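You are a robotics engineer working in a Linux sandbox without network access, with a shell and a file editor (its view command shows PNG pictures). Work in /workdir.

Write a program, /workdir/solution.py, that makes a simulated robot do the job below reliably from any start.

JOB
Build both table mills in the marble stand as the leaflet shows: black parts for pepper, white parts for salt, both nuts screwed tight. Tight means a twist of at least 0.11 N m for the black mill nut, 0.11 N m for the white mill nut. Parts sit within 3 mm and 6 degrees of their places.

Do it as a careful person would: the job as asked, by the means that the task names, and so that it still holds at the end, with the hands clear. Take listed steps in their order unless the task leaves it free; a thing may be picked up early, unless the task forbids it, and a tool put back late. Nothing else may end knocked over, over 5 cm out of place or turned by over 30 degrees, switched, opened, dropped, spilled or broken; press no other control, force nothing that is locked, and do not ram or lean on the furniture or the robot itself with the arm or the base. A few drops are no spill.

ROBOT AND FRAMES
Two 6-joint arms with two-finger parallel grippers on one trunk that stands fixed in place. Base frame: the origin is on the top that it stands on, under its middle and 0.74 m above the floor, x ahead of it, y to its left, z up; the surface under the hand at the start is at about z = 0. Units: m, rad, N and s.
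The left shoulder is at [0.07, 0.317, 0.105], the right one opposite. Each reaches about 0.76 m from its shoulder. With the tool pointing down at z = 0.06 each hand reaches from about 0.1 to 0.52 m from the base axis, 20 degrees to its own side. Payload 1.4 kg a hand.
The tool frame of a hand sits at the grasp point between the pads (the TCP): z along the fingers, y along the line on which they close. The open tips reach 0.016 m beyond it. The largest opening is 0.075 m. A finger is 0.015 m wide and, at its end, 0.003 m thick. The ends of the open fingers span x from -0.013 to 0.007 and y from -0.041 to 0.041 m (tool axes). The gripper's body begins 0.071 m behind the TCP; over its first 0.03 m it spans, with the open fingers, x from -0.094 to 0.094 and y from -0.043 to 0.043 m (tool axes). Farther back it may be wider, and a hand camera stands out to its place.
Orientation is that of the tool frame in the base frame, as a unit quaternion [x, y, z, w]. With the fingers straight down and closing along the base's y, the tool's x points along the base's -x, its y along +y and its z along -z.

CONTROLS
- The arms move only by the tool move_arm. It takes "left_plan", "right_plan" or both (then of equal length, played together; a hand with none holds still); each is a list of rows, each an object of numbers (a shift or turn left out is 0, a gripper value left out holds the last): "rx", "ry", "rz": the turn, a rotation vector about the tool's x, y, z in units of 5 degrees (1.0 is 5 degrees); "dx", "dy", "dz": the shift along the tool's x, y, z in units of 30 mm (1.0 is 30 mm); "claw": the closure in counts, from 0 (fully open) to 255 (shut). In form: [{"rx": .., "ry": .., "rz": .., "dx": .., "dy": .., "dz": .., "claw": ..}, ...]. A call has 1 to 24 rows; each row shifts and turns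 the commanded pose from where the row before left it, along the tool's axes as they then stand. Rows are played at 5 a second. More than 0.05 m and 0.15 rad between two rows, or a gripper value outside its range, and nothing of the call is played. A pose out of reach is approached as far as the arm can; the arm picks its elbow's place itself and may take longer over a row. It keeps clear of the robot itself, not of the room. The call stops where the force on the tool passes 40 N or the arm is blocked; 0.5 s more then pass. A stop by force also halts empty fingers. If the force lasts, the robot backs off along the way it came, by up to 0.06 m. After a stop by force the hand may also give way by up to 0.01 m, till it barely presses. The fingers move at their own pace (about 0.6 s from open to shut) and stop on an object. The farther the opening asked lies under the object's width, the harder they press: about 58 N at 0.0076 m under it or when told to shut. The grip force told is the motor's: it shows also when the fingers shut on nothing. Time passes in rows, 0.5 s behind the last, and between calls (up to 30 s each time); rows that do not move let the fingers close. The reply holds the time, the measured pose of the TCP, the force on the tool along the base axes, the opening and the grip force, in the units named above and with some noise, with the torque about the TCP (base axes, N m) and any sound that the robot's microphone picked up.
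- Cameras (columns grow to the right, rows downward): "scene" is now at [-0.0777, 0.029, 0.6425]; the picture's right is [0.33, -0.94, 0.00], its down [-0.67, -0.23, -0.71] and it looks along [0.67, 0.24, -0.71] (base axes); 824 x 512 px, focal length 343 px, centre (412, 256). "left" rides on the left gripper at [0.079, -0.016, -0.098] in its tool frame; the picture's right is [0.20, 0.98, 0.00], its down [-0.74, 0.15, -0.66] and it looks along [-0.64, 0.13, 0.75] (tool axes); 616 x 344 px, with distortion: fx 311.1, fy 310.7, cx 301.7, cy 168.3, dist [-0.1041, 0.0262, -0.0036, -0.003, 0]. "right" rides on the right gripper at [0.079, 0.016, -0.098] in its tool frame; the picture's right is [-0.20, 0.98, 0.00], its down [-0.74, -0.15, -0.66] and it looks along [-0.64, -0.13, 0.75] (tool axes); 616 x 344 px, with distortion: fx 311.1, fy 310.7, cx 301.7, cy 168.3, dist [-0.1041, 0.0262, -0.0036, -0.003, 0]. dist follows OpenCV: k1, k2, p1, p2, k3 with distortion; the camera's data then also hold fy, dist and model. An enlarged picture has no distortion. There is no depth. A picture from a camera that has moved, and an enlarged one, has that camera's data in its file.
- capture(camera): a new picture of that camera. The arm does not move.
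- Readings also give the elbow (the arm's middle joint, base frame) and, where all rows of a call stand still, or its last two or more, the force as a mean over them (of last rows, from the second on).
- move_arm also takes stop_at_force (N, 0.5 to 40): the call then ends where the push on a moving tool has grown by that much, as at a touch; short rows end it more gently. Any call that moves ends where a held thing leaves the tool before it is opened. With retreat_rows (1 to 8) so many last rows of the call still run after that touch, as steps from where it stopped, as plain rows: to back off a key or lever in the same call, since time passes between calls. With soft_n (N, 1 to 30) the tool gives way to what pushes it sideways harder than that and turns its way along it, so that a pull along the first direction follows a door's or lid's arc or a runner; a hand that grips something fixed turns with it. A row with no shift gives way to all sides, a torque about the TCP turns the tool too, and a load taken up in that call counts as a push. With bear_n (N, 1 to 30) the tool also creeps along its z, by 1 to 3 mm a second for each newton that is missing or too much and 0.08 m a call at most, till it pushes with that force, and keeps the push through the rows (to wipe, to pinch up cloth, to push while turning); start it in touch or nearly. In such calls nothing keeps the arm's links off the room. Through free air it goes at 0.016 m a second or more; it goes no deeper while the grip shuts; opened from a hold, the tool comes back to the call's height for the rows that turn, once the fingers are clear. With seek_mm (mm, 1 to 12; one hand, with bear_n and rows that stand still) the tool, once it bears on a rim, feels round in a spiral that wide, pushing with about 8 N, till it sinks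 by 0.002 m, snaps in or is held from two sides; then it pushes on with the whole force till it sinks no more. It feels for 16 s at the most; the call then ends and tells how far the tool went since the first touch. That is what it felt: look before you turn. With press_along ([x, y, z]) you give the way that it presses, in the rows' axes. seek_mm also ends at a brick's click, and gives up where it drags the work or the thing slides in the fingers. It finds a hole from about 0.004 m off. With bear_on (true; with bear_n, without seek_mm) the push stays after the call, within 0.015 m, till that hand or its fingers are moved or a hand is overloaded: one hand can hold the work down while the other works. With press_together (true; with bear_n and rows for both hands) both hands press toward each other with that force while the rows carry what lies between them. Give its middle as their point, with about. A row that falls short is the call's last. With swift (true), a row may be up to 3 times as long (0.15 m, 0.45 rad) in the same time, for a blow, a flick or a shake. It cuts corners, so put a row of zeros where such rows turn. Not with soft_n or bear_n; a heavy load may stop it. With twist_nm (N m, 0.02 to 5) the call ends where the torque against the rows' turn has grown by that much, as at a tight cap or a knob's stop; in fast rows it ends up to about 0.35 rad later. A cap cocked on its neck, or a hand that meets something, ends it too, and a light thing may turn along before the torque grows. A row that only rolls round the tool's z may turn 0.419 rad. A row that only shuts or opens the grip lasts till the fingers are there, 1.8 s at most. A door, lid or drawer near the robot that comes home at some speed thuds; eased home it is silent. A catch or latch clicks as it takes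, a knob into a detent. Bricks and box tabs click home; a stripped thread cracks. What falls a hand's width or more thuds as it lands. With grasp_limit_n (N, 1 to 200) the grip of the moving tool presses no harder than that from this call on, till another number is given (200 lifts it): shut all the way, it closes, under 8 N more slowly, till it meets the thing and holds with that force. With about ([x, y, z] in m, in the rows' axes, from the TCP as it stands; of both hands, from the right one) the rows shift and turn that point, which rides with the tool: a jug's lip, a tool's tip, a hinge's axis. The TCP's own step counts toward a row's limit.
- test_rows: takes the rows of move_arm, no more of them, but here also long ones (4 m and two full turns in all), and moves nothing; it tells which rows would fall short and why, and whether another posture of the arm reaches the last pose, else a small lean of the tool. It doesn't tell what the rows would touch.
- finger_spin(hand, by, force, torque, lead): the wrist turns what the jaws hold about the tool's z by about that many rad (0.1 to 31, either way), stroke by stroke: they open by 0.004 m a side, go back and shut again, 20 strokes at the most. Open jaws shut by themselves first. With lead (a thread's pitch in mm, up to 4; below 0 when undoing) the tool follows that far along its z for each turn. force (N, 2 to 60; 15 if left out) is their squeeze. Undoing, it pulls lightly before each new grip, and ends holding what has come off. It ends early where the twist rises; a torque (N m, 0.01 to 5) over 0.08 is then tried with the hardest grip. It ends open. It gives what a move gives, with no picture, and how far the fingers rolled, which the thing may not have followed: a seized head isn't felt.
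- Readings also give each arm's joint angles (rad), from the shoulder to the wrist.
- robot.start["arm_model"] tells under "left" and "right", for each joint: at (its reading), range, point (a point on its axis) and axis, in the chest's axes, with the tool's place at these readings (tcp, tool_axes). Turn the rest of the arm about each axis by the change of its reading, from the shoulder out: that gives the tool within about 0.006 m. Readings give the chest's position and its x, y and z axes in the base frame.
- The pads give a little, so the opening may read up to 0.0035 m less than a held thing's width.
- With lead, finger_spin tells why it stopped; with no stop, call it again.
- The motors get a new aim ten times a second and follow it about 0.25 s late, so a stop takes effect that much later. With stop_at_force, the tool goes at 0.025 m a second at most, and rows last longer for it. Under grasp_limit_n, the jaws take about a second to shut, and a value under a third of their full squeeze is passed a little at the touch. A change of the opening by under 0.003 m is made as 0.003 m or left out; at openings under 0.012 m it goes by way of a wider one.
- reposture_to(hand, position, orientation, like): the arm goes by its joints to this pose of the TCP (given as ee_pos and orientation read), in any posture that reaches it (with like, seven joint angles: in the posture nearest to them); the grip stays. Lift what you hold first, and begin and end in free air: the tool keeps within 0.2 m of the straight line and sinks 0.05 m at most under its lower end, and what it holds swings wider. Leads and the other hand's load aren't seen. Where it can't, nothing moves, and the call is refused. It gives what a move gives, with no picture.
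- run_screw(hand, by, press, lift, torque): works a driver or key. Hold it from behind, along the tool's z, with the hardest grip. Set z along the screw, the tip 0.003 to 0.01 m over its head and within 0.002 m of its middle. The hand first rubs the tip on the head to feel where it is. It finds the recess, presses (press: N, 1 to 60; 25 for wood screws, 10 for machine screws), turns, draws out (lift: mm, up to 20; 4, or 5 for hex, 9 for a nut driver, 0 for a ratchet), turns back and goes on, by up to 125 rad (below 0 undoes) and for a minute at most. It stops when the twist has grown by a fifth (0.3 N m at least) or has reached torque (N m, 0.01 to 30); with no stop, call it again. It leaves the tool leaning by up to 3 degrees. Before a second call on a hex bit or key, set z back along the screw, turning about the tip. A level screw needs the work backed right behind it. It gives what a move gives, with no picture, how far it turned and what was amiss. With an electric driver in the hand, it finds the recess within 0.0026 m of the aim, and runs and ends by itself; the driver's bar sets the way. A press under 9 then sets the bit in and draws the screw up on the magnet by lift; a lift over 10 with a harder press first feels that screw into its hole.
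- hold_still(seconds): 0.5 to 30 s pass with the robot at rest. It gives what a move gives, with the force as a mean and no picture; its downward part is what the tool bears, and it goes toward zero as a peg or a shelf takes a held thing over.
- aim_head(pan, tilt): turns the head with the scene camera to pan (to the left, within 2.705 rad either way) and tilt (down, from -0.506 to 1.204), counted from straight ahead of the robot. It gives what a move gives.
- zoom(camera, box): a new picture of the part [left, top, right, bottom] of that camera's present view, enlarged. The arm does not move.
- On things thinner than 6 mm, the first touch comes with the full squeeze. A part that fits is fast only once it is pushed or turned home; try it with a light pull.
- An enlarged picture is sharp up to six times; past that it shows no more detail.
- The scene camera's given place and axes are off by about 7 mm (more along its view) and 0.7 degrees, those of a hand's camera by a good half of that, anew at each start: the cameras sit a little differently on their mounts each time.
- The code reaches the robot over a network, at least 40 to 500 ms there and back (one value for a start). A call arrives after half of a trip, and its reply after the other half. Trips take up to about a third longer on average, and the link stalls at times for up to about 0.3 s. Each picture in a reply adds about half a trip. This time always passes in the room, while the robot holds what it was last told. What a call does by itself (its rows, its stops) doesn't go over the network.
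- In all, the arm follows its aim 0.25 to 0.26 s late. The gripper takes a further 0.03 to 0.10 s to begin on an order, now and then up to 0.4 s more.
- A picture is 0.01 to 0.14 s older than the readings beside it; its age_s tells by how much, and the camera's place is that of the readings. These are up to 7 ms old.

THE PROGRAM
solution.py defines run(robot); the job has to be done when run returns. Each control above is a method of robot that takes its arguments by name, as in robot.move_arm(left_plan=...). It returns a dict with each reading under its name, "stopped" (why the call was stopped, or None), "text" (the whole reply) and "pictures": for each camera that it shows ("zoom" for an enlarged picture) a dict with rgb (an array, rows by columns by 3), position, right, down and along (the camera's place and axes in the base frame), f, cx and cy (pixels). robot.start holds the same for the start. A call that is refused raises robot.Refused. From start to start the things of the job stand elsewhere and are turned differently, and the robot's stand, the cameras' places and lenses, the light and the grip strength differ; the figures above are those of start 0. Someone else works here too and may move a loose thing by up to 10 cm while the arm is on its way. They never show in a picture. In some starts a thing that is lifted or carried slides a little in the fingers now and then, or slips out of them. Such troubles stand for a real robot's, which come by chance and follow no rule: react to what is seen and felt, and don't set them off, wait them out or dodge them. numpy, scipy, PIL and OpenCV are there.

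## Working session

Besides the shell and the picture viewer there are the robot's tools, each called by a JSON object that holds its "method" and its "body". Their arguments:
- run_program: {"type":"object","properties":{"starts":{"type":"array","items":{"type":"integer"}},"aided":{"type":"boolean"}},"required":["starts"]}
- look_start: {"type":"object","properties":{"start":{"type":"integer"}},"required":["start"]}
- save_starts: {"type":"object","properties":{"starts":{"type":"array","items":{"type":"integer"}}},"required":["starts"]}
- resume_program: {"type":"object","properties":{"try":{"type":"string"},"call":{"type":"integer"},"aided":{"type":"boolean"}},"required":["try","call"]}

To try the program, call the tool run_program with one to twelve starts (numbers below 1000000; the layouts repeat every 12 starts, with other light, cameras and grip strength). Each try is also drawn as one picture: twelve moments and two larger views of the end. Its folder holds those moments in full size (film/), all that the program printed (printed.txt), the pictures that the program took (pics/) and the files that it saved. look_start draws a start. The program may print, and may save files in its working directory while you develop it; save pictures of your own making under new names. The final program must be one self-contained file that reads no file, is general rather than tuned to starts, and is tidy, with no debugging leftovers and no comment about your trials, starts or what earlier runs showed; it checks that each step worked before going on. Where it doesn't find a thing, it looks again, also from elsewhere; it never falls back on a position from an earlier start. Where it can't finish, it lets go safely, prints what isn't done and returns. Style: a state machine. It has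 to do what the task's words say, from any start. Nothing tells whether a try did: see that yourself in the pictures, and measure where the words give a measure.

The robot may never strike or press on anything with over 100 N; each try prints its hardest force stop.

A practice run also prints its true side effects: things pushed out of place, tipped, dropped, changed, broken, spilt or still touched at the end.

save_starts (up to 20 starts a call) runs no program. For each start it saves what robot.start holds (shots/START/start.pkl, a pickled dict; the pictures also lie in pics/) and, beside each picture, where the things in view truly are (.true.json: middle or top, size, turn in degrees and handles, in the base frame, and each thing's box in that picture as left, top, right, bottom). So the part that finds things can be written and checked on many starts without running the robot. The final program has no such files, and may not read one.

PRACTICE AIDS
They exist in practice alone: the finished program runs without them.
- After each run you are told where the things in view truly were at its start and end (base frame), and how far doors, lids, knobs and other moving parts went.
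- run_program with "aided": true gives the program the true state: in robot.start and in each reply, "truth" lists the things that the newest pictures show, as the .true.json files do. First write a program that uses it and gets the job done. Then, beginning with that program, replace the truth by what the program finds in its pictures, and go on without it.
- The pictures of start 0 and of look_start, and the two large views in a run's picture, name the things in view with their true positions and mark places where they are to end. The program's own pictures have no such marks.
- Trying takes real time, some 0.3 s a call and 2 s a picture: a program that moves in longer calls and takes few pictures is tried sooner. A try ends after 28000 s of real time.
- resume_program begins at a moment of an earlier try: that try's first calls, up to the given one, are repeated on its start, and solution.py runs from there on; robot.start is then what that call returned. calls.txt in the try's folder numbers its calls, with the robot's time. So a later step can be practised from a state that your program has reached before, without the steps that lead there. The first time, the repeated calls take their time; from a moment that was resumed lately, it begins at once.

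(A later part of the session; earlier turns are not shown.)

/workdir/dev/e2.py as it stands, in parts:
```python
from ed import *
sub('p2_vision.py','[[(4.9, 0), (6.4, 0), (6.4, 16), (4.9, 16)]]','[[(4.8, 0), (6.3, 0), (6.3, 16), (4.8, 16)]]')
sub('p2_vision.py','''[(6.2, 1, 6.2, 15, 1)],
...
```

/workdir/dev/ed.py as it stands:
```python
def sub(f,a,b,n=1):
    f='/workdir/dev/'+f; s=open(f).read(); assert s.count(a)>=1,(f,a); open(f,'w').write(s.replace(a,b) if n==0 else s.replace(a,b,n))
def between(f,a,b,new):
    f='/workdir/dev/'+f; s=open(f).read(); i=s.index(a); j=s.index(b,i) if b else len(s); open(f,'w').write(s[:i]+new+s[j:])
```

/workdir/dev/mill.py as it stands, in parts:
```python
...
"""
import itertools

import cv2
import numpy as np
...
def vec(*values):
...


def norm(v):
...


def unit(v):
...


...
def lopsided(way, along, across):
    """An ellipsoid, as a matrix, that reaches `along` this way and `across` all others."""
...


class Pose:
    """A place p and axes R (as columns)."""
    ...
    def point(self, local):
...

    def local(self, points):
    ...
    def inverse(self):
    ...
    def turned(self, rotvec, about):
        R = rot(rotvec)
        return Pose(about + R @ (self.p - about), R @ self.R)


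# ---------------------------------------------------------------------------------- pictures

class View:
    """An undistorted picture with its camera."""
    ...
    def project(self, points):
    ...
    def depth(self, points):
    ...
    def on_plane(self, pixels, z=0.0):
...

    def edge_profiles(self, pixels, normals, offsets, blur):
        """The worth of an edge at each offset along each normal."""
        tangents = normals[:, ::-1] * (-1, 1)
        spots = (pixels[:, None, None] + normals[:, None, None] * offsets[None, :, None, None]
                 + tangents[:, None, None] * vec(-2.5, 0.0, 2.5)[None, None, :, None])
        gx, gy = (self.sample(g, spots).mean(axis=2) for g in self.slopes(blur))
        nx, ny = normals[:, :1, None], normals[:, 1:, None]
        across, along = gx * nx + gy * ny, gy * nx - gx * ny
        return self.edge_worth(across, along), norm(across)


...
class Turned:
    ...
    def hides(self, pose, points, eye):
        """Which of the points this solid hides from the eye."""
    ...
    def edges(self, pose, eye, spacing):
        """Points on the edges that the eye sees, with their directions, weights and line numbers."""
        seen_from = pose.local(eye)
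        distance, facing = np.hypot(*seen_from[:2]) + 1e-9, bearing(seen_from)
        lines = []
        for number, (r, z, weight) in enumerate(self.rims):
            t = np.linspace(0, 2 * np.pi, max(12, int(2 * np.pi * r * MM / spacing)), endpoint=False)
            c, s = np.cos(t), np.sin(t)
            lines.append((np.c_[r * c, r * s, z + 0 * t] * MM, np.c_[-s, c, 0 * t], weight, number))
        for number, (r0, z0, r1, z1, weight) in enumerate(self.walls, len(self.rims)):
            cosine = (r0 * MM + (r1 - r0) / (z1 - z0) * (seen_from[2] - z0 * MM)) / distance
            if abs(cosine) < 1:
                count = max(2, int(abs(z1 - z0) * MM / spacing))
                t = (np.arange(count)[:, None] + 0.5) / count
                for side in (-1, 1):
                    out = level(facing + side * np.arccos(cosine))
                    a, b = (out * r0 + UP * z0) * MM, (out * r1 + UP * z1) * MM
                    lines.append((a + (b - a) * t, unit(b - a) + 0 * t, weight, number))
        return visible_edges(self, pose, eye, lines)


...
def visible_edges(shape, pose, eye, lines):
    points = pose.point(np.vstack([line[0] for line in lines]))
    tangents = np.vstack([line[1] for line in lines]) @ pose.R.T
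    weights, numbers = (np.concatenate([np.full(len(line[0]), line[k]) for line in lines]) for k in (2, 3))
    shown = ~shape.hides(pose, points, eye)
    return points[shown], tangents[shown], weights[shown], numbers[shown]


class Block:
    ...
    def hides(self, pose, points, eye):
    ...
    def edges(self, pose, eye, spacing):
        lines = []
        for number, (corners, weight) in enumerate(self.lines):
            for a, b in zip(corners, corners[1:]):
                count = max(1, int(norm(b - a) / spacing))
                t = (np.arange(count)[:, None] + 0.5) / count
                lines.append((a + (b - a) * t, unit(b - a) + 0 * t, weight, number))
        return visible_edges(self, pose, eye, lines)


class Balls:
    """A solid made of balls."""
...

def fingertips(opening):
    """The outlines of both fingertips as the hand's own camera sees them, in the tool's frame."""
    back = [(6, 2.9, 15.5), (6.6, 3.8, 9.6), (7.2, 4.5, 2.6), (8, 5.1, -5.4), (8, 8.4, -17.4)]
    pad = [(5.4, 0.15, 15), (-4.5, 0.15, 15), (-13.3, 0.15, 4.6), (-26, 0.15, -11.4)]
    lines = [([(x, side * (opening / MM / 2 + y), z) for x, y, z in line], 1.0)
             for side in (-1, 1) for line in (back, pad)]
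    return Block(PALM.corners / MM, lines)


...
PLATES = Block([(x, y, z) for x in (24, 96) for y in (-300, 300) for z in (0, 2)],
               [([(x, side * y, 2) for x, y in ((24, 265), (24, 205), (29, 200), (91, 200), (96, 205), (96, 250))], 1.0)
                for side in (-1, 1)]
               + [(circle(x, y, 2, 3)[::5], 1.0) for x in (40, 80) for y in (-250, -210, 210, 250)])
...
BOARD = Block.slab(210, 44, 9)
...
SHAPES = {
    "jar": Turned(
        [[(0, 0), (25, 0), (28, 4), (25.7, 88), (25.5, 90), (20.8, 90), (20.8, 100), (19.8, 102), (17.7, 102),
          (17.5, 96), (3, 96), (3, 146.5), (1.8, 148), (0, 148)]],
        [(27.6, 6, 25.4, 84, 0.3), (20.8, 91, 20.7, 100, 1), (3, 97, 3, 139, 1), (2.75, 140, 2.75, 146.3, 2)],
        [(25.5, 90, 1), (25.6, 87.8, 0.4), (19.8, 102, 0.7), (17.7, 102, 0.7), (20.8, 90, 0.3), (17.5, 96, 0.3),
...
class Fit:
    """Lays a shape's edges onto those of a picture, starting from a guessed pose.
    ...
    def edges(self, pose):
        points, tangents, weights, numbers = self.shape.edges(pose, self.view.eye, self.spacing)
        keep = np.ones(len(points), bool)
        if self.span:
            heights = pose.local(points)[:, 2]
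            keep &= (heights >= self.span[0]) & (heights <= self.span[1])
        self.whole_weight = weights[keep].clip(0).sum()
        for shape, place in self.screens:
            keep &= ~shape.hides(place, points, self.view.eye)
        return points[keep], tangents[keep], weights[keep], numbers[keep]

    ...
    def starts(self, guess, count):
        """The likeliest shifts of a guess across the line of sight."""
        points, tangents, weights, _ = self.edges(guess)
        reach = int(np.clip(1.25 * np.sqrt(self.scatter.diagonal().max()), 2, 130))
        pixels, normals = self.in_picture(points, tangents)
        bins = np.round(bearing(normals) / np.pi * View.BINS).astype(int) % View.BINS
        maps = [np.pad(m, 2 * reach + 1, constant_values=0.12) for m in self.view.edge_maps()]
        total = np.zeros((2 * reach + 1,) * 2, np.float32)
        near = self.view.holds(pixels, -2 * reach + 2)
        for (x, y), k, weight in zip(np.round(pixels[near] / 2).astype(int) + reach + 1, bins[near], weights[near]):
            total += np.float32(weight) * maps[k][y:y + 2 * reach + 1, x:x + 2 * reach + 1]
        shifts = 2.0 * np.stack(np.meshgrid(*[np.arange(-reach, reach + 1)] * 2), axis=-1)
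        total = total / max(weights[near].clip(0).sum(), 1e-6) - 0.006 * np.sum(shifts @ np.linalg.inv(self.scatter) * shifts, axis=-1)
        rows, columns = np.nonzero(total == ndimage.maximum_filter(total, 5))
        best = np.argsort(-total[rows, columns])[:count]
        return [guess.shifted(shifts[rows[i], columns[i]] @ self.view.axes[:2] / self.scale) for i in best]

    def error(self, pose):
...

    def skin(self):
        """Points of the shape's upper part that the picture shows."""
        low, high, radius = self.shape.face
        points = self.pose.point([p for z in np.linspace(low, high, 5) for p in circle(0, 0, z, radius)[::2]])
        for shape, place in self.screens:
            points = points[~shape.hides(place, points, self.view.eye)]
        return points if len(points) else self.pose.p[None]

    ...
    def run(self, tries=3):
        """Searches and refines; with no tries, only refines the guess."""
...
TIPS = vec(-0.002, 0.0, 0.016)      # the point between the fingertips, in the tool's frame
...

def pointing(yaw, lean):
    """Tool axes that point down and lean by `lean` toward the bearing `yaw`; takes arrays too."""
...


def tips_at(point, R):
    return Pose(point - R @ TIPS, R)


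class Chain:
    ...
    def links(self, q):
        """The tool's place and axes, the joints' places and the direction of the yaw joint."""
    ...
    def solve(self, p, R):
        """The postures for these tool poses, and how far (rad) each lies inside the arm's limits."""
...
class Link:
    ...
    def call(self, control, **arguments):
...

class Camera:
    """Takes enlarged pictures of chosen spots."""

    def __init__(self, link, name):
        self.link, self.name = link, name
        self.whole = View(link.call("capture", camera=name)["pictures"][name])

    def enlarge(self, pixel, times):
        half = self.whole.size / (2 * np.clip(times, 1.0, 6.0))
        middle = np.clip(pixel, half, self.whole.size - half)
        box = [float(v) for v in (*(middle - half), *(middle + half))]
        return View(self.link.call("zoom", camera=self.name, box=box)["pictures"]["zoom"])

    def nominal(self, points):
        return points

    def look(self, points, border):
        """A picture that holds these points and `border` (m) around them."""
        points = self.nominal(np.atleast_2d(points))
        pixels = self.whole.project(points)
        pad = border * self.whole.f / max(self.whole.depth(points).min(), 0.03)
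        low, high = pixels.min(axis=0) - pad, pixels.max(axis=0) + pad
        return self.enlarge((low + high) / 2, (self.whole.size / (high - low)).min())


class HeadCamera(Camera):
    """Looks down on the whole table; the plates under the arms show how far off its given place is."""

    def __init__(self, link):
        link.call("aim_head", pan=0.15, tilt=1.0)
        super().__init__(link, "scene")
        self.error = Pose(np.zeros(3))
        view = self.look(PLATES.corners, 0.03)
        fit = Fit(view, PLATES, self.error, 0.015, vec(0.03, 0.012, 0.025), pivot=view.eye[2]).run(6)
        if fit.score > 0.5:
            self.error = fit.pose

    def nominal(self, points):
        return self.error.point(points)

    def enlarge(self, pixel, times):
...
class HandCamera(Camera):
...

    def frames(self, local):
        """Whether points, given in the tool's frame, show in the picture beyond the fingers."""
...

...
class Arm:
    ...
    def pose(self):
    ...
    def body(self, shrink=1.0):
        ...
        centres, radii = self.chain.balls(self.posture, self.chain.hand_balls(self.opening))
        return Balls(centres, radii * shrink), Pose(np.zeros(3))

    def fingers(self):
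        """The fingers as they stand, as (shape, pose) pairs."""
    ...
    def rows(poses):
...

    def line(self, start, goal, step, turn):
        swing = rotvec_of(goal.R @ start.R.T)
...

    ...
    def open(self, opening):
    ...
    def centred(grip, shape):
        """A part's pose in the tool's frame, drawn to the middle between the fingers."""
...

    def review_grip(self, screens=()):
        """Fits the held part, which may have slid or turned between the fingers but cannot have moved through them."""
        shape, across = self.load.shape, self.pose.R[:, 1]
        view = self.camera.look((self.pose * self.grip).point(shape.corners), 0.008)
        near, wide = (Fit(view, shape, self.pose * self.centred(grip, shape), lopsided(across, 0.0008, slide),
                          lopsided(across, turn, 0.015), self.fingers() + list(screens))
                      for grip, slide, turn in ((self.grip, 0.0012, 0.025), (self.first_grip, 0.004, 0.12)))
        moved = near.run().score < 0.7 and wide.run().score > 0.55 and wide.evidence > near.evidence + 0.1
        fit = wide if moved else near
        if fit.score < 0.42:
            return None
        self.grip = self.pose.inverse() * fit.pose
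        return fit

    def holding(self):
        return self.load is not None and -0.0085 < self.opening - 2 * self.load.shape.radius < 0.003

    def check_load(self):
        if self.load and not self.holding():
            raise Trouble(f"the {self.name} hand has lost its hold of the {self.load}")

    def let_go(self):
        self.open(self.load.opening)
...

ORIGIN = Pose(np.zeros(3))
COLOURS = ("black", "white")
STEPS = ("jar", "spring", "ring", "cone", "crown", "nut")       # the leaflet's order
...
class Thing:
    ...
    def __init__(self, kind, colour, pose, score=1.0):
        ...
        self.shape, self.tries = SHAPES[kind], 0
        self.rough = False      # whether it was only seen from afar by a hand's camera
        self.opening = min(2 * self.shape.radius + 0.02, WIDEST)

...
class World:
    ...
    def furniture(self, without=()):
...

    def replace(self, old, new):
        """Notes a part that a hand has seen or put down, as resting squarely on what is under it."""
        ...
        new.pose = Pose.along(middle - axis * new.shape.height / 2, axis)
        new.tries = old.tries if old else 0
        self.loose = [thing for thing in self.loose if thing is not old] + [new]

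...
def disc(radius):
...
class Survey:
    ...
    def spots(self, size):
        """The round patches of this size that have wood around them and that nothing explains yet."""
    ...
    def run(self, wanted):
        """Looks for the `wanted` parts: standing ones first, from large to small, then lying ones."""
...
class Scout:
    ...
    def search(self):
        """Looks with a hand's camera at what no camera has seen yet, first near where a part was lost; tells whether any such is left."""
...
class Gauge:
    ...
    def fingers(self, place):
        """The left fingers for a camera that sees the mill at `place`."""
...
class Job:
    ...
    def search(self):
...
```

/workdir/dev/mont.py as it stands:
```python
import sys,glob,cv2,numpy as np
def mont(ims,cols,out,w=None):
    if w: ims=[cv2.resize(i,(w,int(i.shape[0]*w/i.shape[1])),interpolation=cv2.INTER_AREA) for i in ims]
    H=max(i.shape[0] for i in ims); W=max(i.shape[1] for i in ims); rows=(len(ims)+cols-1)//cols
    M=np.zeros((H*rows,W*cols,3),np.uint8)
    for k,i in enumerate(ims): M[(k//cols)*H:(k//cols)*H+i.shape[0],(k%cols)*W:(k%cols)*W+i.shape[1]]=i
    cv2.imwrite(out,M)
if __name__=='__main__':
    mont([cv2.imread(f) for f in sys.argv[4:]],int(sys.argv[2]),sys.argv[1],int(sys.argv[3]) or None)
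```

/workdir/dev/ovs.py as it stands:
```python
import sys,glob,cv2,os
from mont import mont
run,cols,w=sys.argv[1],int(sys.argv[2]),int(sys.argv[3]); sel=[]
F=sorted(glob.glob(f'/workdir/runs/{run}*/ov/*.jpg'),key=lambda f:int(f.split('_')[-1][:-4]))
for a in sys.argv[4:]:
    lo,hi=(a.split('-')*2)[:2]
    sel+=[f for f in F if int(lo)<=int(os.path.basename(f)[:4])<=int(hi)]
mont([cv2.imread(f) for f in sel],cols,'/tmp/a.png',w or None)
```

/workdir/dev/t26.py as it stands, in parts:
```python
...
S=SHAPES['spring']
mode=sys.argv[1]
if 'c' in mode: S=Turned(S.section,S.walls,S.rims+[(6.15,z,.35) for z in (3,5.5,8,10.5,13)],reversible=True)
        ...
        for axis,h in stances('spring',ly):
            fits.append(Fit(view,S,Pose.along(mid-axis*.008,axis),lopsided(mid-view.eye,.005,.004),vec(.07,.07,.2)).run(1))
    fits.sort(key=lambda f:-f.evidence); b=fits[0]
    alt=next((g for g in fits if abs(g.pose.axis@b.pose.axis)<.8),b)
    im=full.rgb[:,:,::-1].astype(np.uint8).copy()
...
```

View /tmp/a.png

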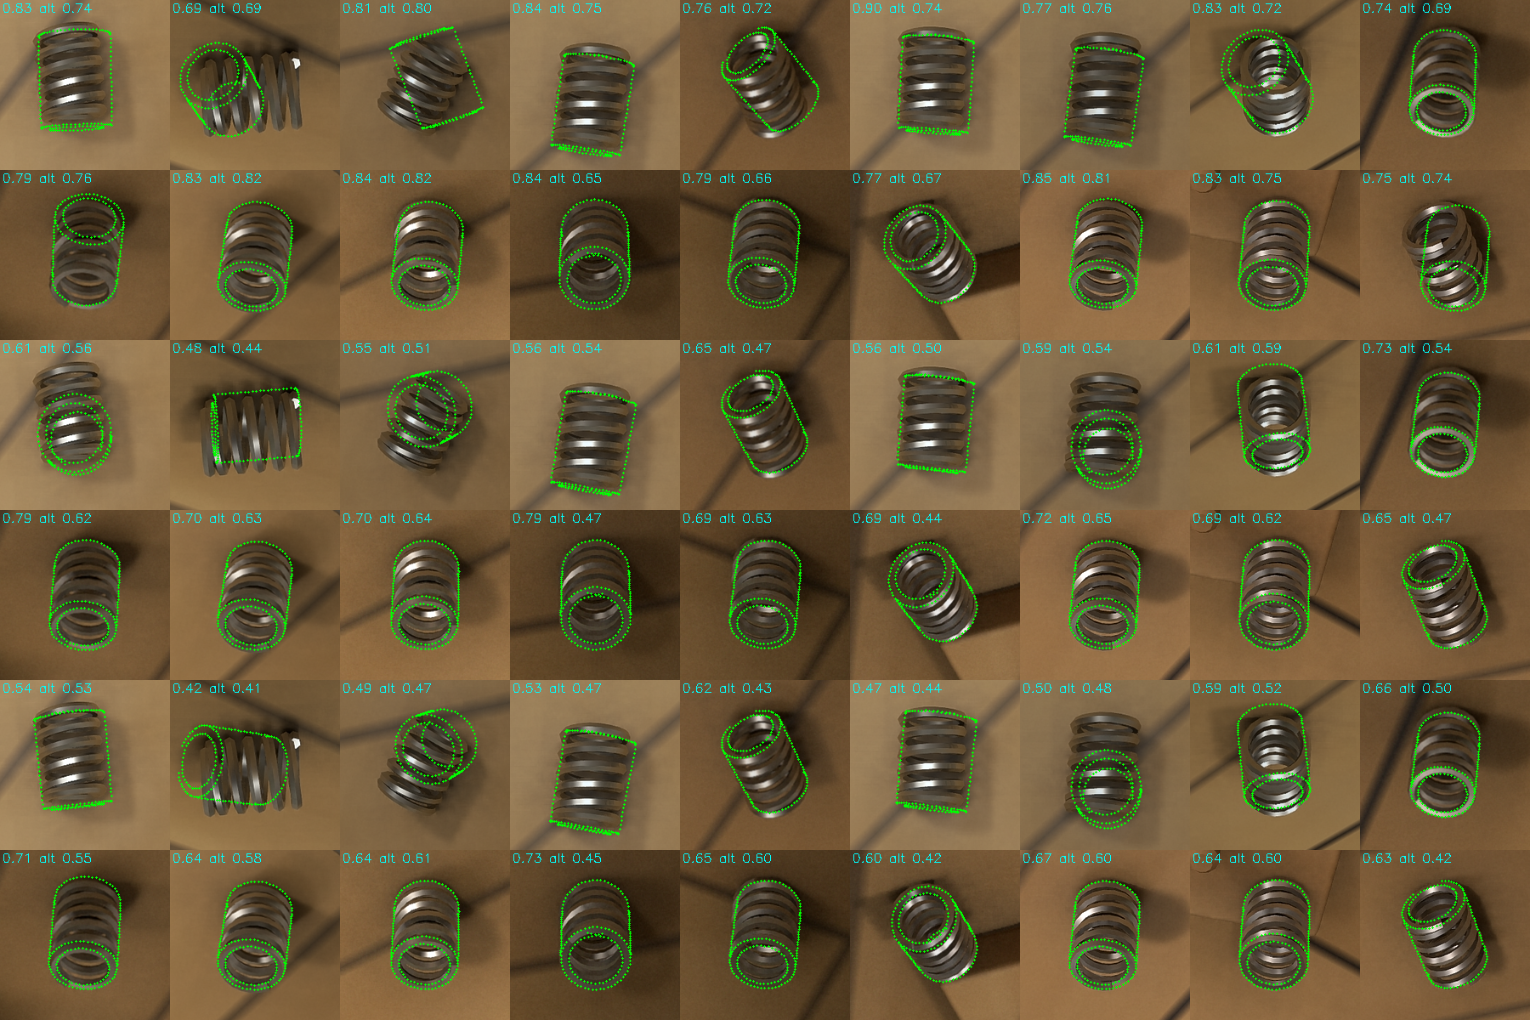

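```bash
cd /workdir/dev; python - <<'E'
from ed import *
sub('t26.py',"    fits.sort(key=lambda f:-f.evidence); b=fits[0]\n","""    g=full.rgb.mean(2); sharp=np.abs(cv2.GaussianBlur(g,(0,0),.9)-cv2.GaussianBlur(g,(0,0),2)); sharp=np.clip(sharp/np.percentile(sharp,60)-3,0,3)
    def cover(f):
        m=np.zeros(g.shape,np.uint8); cv2.fillConvexPoly(m,cv2.convexHull(np.round(full.project(f.pose.point(S.corners))).astype(np.int32)),1)
        return sharp[cv2.dilate(m,disc(3))>0].sum()
    top=max(map(cover,fits))
    for f in fits: f.score=f.evidence+W*(cover(f)/top-1)
    fits.sort(key=lambda f:-f.score); b=fits[0]
""")
sub('t26.py',"ims=[]\n","ims=[]; W=1.0\n")
sub('t26.py',"vec(.07,.07,.2)).run(1))","vec(.07,.07,.2)).run(TR))")
sub('t26.py',"mode=sys.argv[1]","mode=sys.argv[1]; TR=3 if '3' in mode else 1")
E
python t26.py p; python t26.py p3;  python t26.py c3; python -c "
import cv2,numpy as np
cv2.imwrite('/tmp/a.png',cv2.resize(np.vstack([cv2.imread(f'/tmp/m_{m}.png') for m in('p','p3','c3')]),None,fx=.75,fy=.75))"
```

```text
(no output)
```

View /tmp/a.png

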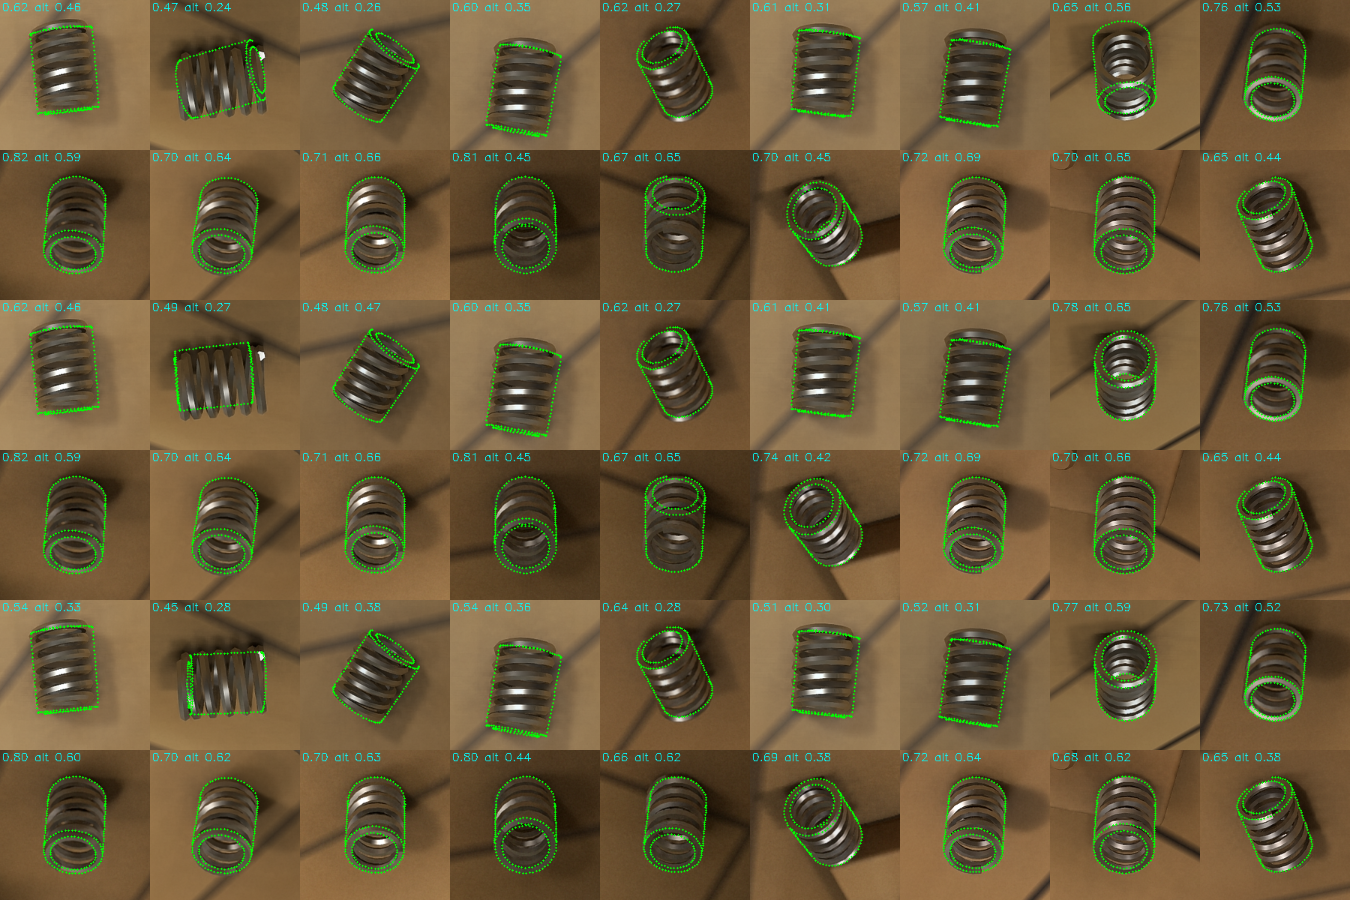

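```bash
cd /workdir/dev; cat ed.py; python ovs.py 021_start2 3 400 304 310 359; cat > t27.py <<'E'
import pickle,glob,numpy as np,cv2
from mill import *
def load(f):
    d=pickle.load(open(f,'rb'))
    return View(dict(rgb=d['rgb'],position=d['eye'],right=d['axes'][0],down=d['axes'][1],along=d['axes'][2],f=d['f'],cx=d['centre'][0]+.5,cy=d['centre'][1]+.5)),d
out=[]
for f in sorted(glob.glob('/workdir/runs/02[01]_*/ov/*.pkl')):
    full,d=load(f)
    if not d['txt'].startswith('recog spring'): continue
    gp,gR,p,R=d['poses'][0]
    g=full.rgb.mean(2); sharp=np.abs(cv2.GaussianBlur(g,(0,0),.9)-cv2.GaussianBlur(g,(0,0),2)); sharp=np.clip(sharp/np.percentile(sharp,60)-3,0,3)
    m=np.zeros(g.shape,np.uint8); cv2.fillConvexPoly(m,cv2.convexHull(np.round(full.project(Pose(p,R).point(SHAPES['spring'].corners))).astype(np.int32)),1)
    out.append(f"{f.split('/')[-3][1:]}:{f.split('/')[-1][:4]} {d['txt'][-4:]} {sharp[m>0].mean():.2f}")
print(' | '.join(out))
E
python t27.py
```

```text
def sub(f,a,b,n=1):
    f='/workdir/dev/'+f; s=open(f).read(); assert s.count(a)>=1,(f,a); open(f,'w').write(s.replace(a,b) if n==0 else s.replace(a,b,n))
def between(f,a,b,new):
    f='/workdir/dev/'+f; s=open(f).read(); i=s.index(a); j=s.index(b,i) if b else len(s); open(f,'w').write(s[:i]+new+s[j:])
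20_start2:0145 0.72 2.28 | 20_start4:0192 0.73 1.69 | 20_start4:0236 0.81 1.36 | 20_start4:0275 0.70 1.36 | 20_start6:0131 0.70 2.00 | 20_start6:0204 0.79 1.84 | 20_start6:0246 0.64 1.79 | 20_start6:0292 0.76 2.25 | 20_start6:0332 0.66 2.32 | 20_start8:0174 0.71 1.70 | 20_start8:0226 0.74 2.18 | 20_start8:0273 0.72 2.12 | 20_start8:0393 0.63 2.16 | 20_start8:0399 0.71 1.79 | 20_start8:0447 0.77 2.11 | 21_start11:0137 0.76 1.88 | 21_start11:0185 0.77 1.85 | 21_start2:0174 0.73 2.29 | 21_start2:0304 0.64 0.61 | 21_start2:0310 0.46 0.28 | 21_start2:0359 0.54 1.41 | 21_start7:0212 0.78 2.14 | 21_start7:0242 0.83 1.79 | 21_start7:0515 0.80 1.69 | 21_start7:0562 0.66 1.64 | 21_start7:0567 0.56 2.02 | 21_start7:0573 0.58 2.19 | 21_start7:0613 0.57 2.28 | 21_start7:0618 0.73 1.76 | 21_start7:0623 0.64 2.04 | 21_start7:0667 0.61 2.22 | 21_start7:0672 0.66 2.33 | 21_start7:0716 0.77 1.93 | 21_start9:0142 0.70 1.41 | 21_start9:0220 0.73 1.63
```

View /tmp/a.png

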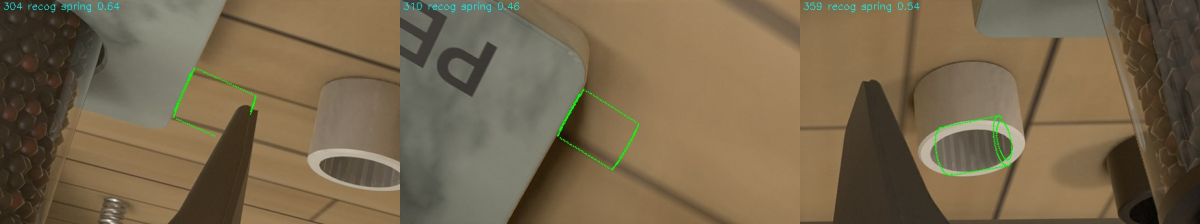

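```bash
cd /workdir/dev; cp mill.py /tmp/mill_021.py; python - <<'E'
from ed import *
f='p2_vision.py'
# edges without line numbers
sub(f,'with their directions, weights and line numbers.','with their directions and weights.')
sub(f,'for number, (r, z, weight) in enumerate(self.rims):','for r, z, weight in self.rims:')
sub(f,'np.c_[-s, c, 0 * t], weight, number))','np.c_[-s, c, 0 * t], weight))')
sub(f,'for number, (r0, z0, r1, z1, weight) in enumerate(self.walls, len(self.rims)):','for r0, z0, r1, z1, weight in self.walls:')
sub(f,'unit(b - a) + 0 * t, weight, number))','unit(b - a) + 0 * t, weight))',0)
sub(f,'for number, (corners, weight) in enumerate(self.lines):','for corners, weight in self.lines:')
sub(f,'''    weights, numbers = (np.concatenate([np.full(len(line[0]), line[k]) for line in lines]) for k in (2, 3))
''','''    weights = np.concatenate([np.full(len(line[0]), line[2]) for line in lines])
''')
sub(f,'weights[shown], numbers[shown]','weights[shown]')
sub(f,'points, tangents, weights, numbers = self.shape.edges','points, tangents, weights = self.shape.edges')
sub(f,'weights[keep], numbers[keep]','weights[keep]')
sub(f,'points, tangents, weights, _ = self.edges','points, tangents, weights = self.edges',0)
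sub(f,'''def fingertips(opening):''','''class Group:
    """Several (shape, pose) pairs as one rigid shape, for fitting; it counts as having the first one's size."""

    def __init__(self, members):
        self.members, self.radius, self.height = members, members[0][0].radius, members[0][0].height
        self.corners = np.vstack([pose.point(shape.corners) for shape, pose in members])

    def edges(self, pose, eye, spacing):
        members, found = [(shape, pose * place) for shape, place in self.members], []
        for shape, place in members:
            edges = shape.edges(place, eye, spacing)
            for other, where in members:
                if where is not place and other.height > 0.02:
                    shown = ~other.hides(where, edges[0], eye)
                    edges = [values[shown] for values in edges]
            found.append(edges)
        return [np.concatenate(values) for values in zip(*found)]


def fingertips(opening):''')
sub(f,'''    def edge_profiles(self''','''    def detail(self):
        """A map, from 0 to 3, of fine detail; seen from near, the wood has none."""
        if "detail" not in self._cache:
            fine, coarse = (cv2.GaussianBlur(self.rgb.mean(axis=2), (0, 0), blur) for blur in (0.9, 2.0))
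            self._cache["detail"] = np.clip(np.abs(fine - coarse) / (np.percentile(np.abs(fine - coarse), 60) + 1e-3) - 3, 0, 3)
        return self._cache["detail"]

    def edge_profiles(self''')
sub(f,'''    def skin(self):''','''    def detail(self):
        """The picture's fine detail, pixel by pixel, inside the shape's outline."""
        inside = np.zeros(self.view.rgb.shape[:2], np.uint8)
        outline = cv2.convexHull(np.round(self.view.project(self.pose.point(self.shape.corners))).astype(np.int32))
        cv2.polylines(cv2.fillConvexPoly(inside, outline, 1), [outline], True, 1, 5)
        return np.r_[self.view.detail()[inside > 0], 0.0]

    def skin(self):''')

f='p1_base.py'
sub(f,'import itertools\n','import itertools\nimport re\n')
sub(f,'''        return Pose(about + R @ (self.p - about), R @ self.R)
''','''        return Pose(about + R @ (self.p - about), R @ self.R)


ORIGIN = Pose(np.zeros(3))
''')
sub('p4_world.py','ORIGIN = Pose(np.zeros(3))\n','')

f='p3_arm.py'
between(f,'def pointing(','def tips_at','''def pointing(yaw, lean, side=0.0):
    """Tool axes that point down, lean by `lean` toward the bearing `yaw` and by `side` to its left; takes arrays too."""
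    yaw, lean, side = np.broadcast_arrays(yaw, lean, side)
    turns = Rotation.from_euler("yxz", np.c_[-lean.ravel(), side.ravel(), yaw.ravel()]).as_matrix()
    return (turns * vec(-1, 1, -1)).reshape(yaw.shape + (3, 3))


''')
between(f,'class Camera:','    def frames(self','''class Camera:
    """Takes enlarged pictures of chosen spots. `error` is where, by its given place, it sees the base frame."""

    def __init__(self, link, name):
        self.link, self.name, self.error = link, name, ORIGIN
        self.whole = View(link.call("capture", camera=name)["pictures"][name])

    def nominal(self, points):
        """Where these points would have to be for the first picture to show them as the next one will."""
        return self.error.point(points)

    def mounting_error(self):
        return np.zeros(3)

    def enlarge(self, pixel, times):
        half = self.whole.size / (2 * np.clip(times, 1.0, 6.0))
        middle = np.clip(pixel, half, self.whole.size - half)
        box = [float(v) for v in (*(middle - half), *(middle + half))]
        view = View(self.link.call("zoom", camera=self.name, box=box)["pictures"]["zoom"])
        view.eye, view.axes = self.error.local(view.eye + self.mounting_error()), view.axes @ self.error.R
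        return view

    def look(self, points, border):
        """A picture that holds these points and `border` (m) around them."""
        points = self.nominal(np.atleast_2d(points))
        pixels = self.whole.project(points)
        pad = border * self.whole.f / max(self.whole.depth(points).min(), 0.03)
        low, high = pixels.min(axis=0) - pad, pixels.max(axis=0) + pad
        return self.enlarge((low + high) / 2, (self.whole.size / (high - low)).min())


class HeadCamera(Camera):
    """Looks down on the whole table; the plates under the arms show how far off its given place is."""

    def __init__(self, link):
        link.call("aim_head", pan=0.15, tilt=1.0)
        super().__init__(link, "scene")
        view = self.look(PLATES.corners, 0.03)
        fit = Fit(view, PLATES, ORIGIN, 0.015, vec(0.03, 0.012, 0.025), pivot=view.eye[2]).run(6)
        if fit.score > 0.5:
            self.error = fit.pose


class HandCamera(Camera):
    """Its pictures are placed by the arm's readings and by `shift`, its measured offset on the mount."""

    def __init__(self, arm):
        super().__init__(arm.link, arm.name)
        self.arm, self.first_pose, self.shift, self.trust = arm, arm.pose, np.zeros(3), 0.6
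        self.place = arm.pose.local(self.whole.eye)
        self.sight = unit(self.whole.axes[2] - 0.2 * self.whole.axes[1]) @ arm.pose.R

    def nominal(self, points):
        return self.first_pose.point(self.arm.pose.local(super().nominal(points)) - self.shift)

    def mounting_error(self):
        return self.arm.pose.R @ self.shift

''')
sub(f,'''    def enlarge(self, pixel, times):
        view = super().enlarge(pixel, times)
        view.eye = view.eye + self.arm.pose.R @ self.shift
        return view

''','''    def take_bearings(self, landmarks, screens):
        """Measures the error by known (shape, pose) pairs, for as long as the arm stands; tells whether that worked."""
        view = self.enlarge(self.whole.size / 2, 1.0)
        middle = Pose(view.on_plane(view.size * (0.5, 0.35)))
        group = Group([(shape, middle.inverse() * pose) for shape, pose in landmarks])
        sight = middle.p - view.eye
        fits = [Fit(view, group, middle.turned(unit(sight) * roll, middle.p), lopsided(sight, 0.006, 0.045 * norm(sight)), 0.04, screens, pivot=0.0).run()
                for roll in (0.0, -0.04, 0.04)]
        fit = self.fit = max(fits, key=lambda fit: fit.score)
        self.error = fit.pose * middle.inverse() if fit.score > 0.5 else ORIGIN
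        return self.error is not ORIGIN

''')
sub(f,'return Balls(centres, radii * shrink), Pose(np.zeros(3))','return Balls(centres, radii * shrink), ORIGIN')
sub(f,'''    def line(self, start''','''    def reaches(self, poses):
        """Whether the robot, which keeps clear of its body by rules of its own, would take the tool through these poses."""
        first = self.chain.solve(poses[0].p, poses[0].R)[0]
        lead = [Pose(*self.chain.links(q)[:2]) for q in np.linspace(self.posture, first, 6, endpoint=False)]
        short = re.search(r"short: row ([\\d, ]+)", self.link.call("test_rows", **{f"{self.name}_plan": self.rows(lead + poses)})["text"])
        return not short or max(map(int, re.findall(r"\\d+", short.group(1)))) < len(lead)

    def line(self, start''')
between(f,'    def review_grip(','    def holding(','''    def review_grip(self, screens=()):
        """Fits the held part, which may have slid or turned between the fingers but cannot have moved through them."""
        shape, across, screens = self.load.shape, self.pose.R[:, 1], self.fingers() + list(screens)

        def fitted(view, grip, slide, turn):
            guess = self.pose * self.centred(grip, shape)
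            return Fit(view, shape, guess, lopsided(across, 0.0008, slide), lopsided(across, turn, 0.015), screens).run()

        corners = (self.pose * self.grip).point(shape.corners)
        fit = fitted(self.camera.look(corners, 0.008), self.grip, 0.0012, 0.025)
        others = [fitted(fit.view, self.first_grip, 0.004, 0.12)] if fit.score < 0.7 else []
        if max(one.score for one in [fit] + others) < 0.5:
            view = self.camera.look(corners, 0.008 + shape.height / 2)
            others += [fitted(view, self.first_grip.turned(vec(0, turn, 0), TIPS), 0.005, 0.12) for turn in (-0.75, -0.5, -0.25, 0.25, 0.5, 0.75)]
        moved = [one for one in others if one.score > 0.55 and one.evidence > fit.evidence + 0.1]
        fit = max(moved, key=lambda one: one.evidence, default=fit)
        if fit.score < 0.42:
            return None
        self.grip = self.pose.inverse() * fit.pose
        return fit

''')

f='p4_world.py'
sub(f,'''        self.rough = False      # whether it was only seen from afar by a hand's camera
''','''        self.rough = False      # whether it was only seen from afar by a hand's camera that had no bearings
        self.shunned = []       # the tool's axes in the grasps that were tried on it
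''')
sub(f,'''        new.tries = old.tries if old else 0
''','''        new.tries, new.shunned = (old.tries, old.shunned) if old else (0, [])
''')
sub(f,'''    def replace(self, old, new):''','''    def landmarks(self):
        """The solids whose edges are known."""
        solids = self.furniture() + [(PLATES, ORIGIN)] + [(BOARD, self.board)] * bool(self.board)
        solids = [(shape, pose) for shape, pose in solids if (shape.lines if isinstance(shape, Block) else shape.rims)]
        return solids[::-1] + [(thing.shape, thing.pose) for thing in self.loose if not thing.rough]

    def replace(self, old, new):''')
E
grep -n "Block.slab(72" p4_world.py; cat hc.py t19.py
```

```text
79:    BODY = [(Block.slab(72, 200, 12), Pose((0.06, y, 0))) for y in (-0.3, 0.3)] + [
"""offline hand-camera survey from recorded tiles"""
import sys,pickle,re,numpy as np,cv2,mill
from mill import *
from pics import picfiles
from rep import picture
np.set_printoptions(precision=1,suppress=True,linewidth=170)
class Tiles:
    def __init__(o,pics):
        o.P=pics; o.n=0; V=[View(p) for p in pics]; o.k=round(len(pics)**.5); k=o.k
        o.M=np.vstack([np.hstack([pics[i*k+j]['rgb'] for i in range(k)]) for j in range(k)])
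        o.whole=View(dict(pics[0],rgb=pics[0]['rgb'],f=pics[0]['f']/k,cx=pics[0]['cx']/k,cy=pics[0]['cy']/k))
    def nominal(o,p): return p
    look=Camera.look
    def enlarge(o,pixel,times):
        o.n+=1; half=o.whole.size/(2*np.clip(times,1,6)); m=np.clip(pixel,half,o.whole.size-half); l,t=(m-half)*o.k; z=np.clip(times,1,6)/o.k; p=o.P[0]
        A=np.float32([[z,0,-l*z+(z-1)/2],[0,z,-t*z+(z-1)/2]])
        return View(dict(p,rgb=cv2.warpAffine(o.M,A,tuple(o.whole.size.astype(int)),flags=cv2.INTER_CUBIC),f=p['f']*z,cx=(p['cx']-l)*z,cy=(p['cy']-t)*z))
def setup(run,snap,n,name='left'):
    P=picfiles(run); job=pickle.load(open(f'../runs/{run}/snap/{snap}.pkl','rb')); cam=Tiles([picture(P[n+k]) for k in range(4)])
    arm=getattr(job.crew,name); c=arm.camera
    R=cam.whole.axes.T@(c.whole.axes@c.first_pose.R); p=cam.whole.eye-R@c.place
    job.crew.link.readings.update({name+'_ee_pos':p,name+'_orientation':Rotation.from_matrix(R).as_quat(),name+'_gripper_width':.075})
    return job,arm,cam
class Head(Tiles):
    """recorded head survey: 9 tiles from call n on, then that survey's zooms where they match"""
    def __init__(o,run,n,error):
        P=picfiles(run); Tiles.__init__(o,[picture(P[n+k]) for k in range(9)]); o.error=error; o.Z=[]; k=n+9
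        while k in P: o.Z.append(picture(P[k])); k+=1
    nominal=HeadCamera.nominal
    def enlarge(o,pixel,times):
        v=Tiles.enlarge(o,pixel,times)
        for z in o.Z:
            if abs(z['f']/v.f-1)<.1 and norm((View(z).centre-(v.size-1)/2)/z['f']-(v.centre-(v.size-1)/2)/v.f)*v.f<25: v=View(z)
        v.eye,v.axes=o.error.local(v.eye),v.axes@o.error.R; return v
from hc import *
from mont import mont
ims=[]
oj=Spot.judge
def j(self,kind,fit):
    th=oj(self,kind,fit)
    if norm((th.middle-t)[:2])<.045: 
        LOG.append((th.score,f"{kind} {fit.score:.2f} sh{fit.share:.2f} fill{self.top.sample(self.top.foreign,self.top.project(fit.skin())).mean():.2f} ax{fit.pose.axis[2]:.1f}",fit))
    return th
Spot.judge=j
for n,t in((312,(.56,.514)),(334,(.56,.514)),(418,(.56,.514)),(469,(.56,.514)),(272,(.124,.354)),(368,(.124,.354)),(402,(.124,.354)),(508,(.124,.354))):
    job,arm,cam=setup('020_start2',191,n); w=job.world; top=TopView(cam,2); t=at_height(t,0); LOG=[]
    s=Survey(cam,top,w,arm.screens(arm.camera)+job.crew.right.screens(None),.06,lambda t:True); s.known=w.loose
    u=top.project(t); F=s.free()
    im2=np.dstack([top.foreign*255,top.foreign*255,~F*160]).astype(np.uint8)
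    ims+= [cv2.getRectSubPix(im2,(240,240),tuple(map(float,u)))]
    r=s.run(less(w.wanted(),w.loose)); LOG.sort(key=lambda e:-e[0])
    print(n,[(str(x),round(x.score,2),x.middle*1000) for x in r],cam.n,[(round(a,2),b) for a,b,_ in LOG[:2]])
    if LOG:
        f=LOG[0][2]; im=f.view.rgb[...,::-1].astype(np.uint8).copy()
        for p in f.view.project(f.edges(f.pose)[0]): cv2.circle(im,tuple(int(round(v)) for v in p),0,(0,255,0))
        ims.append(cv2.getRectSubPix(im,(240,240),tuple(map(float,f.view.project(f.pose.on_axis(.008))))))
mont(ims,6,'/tmp/a.png',None)
```

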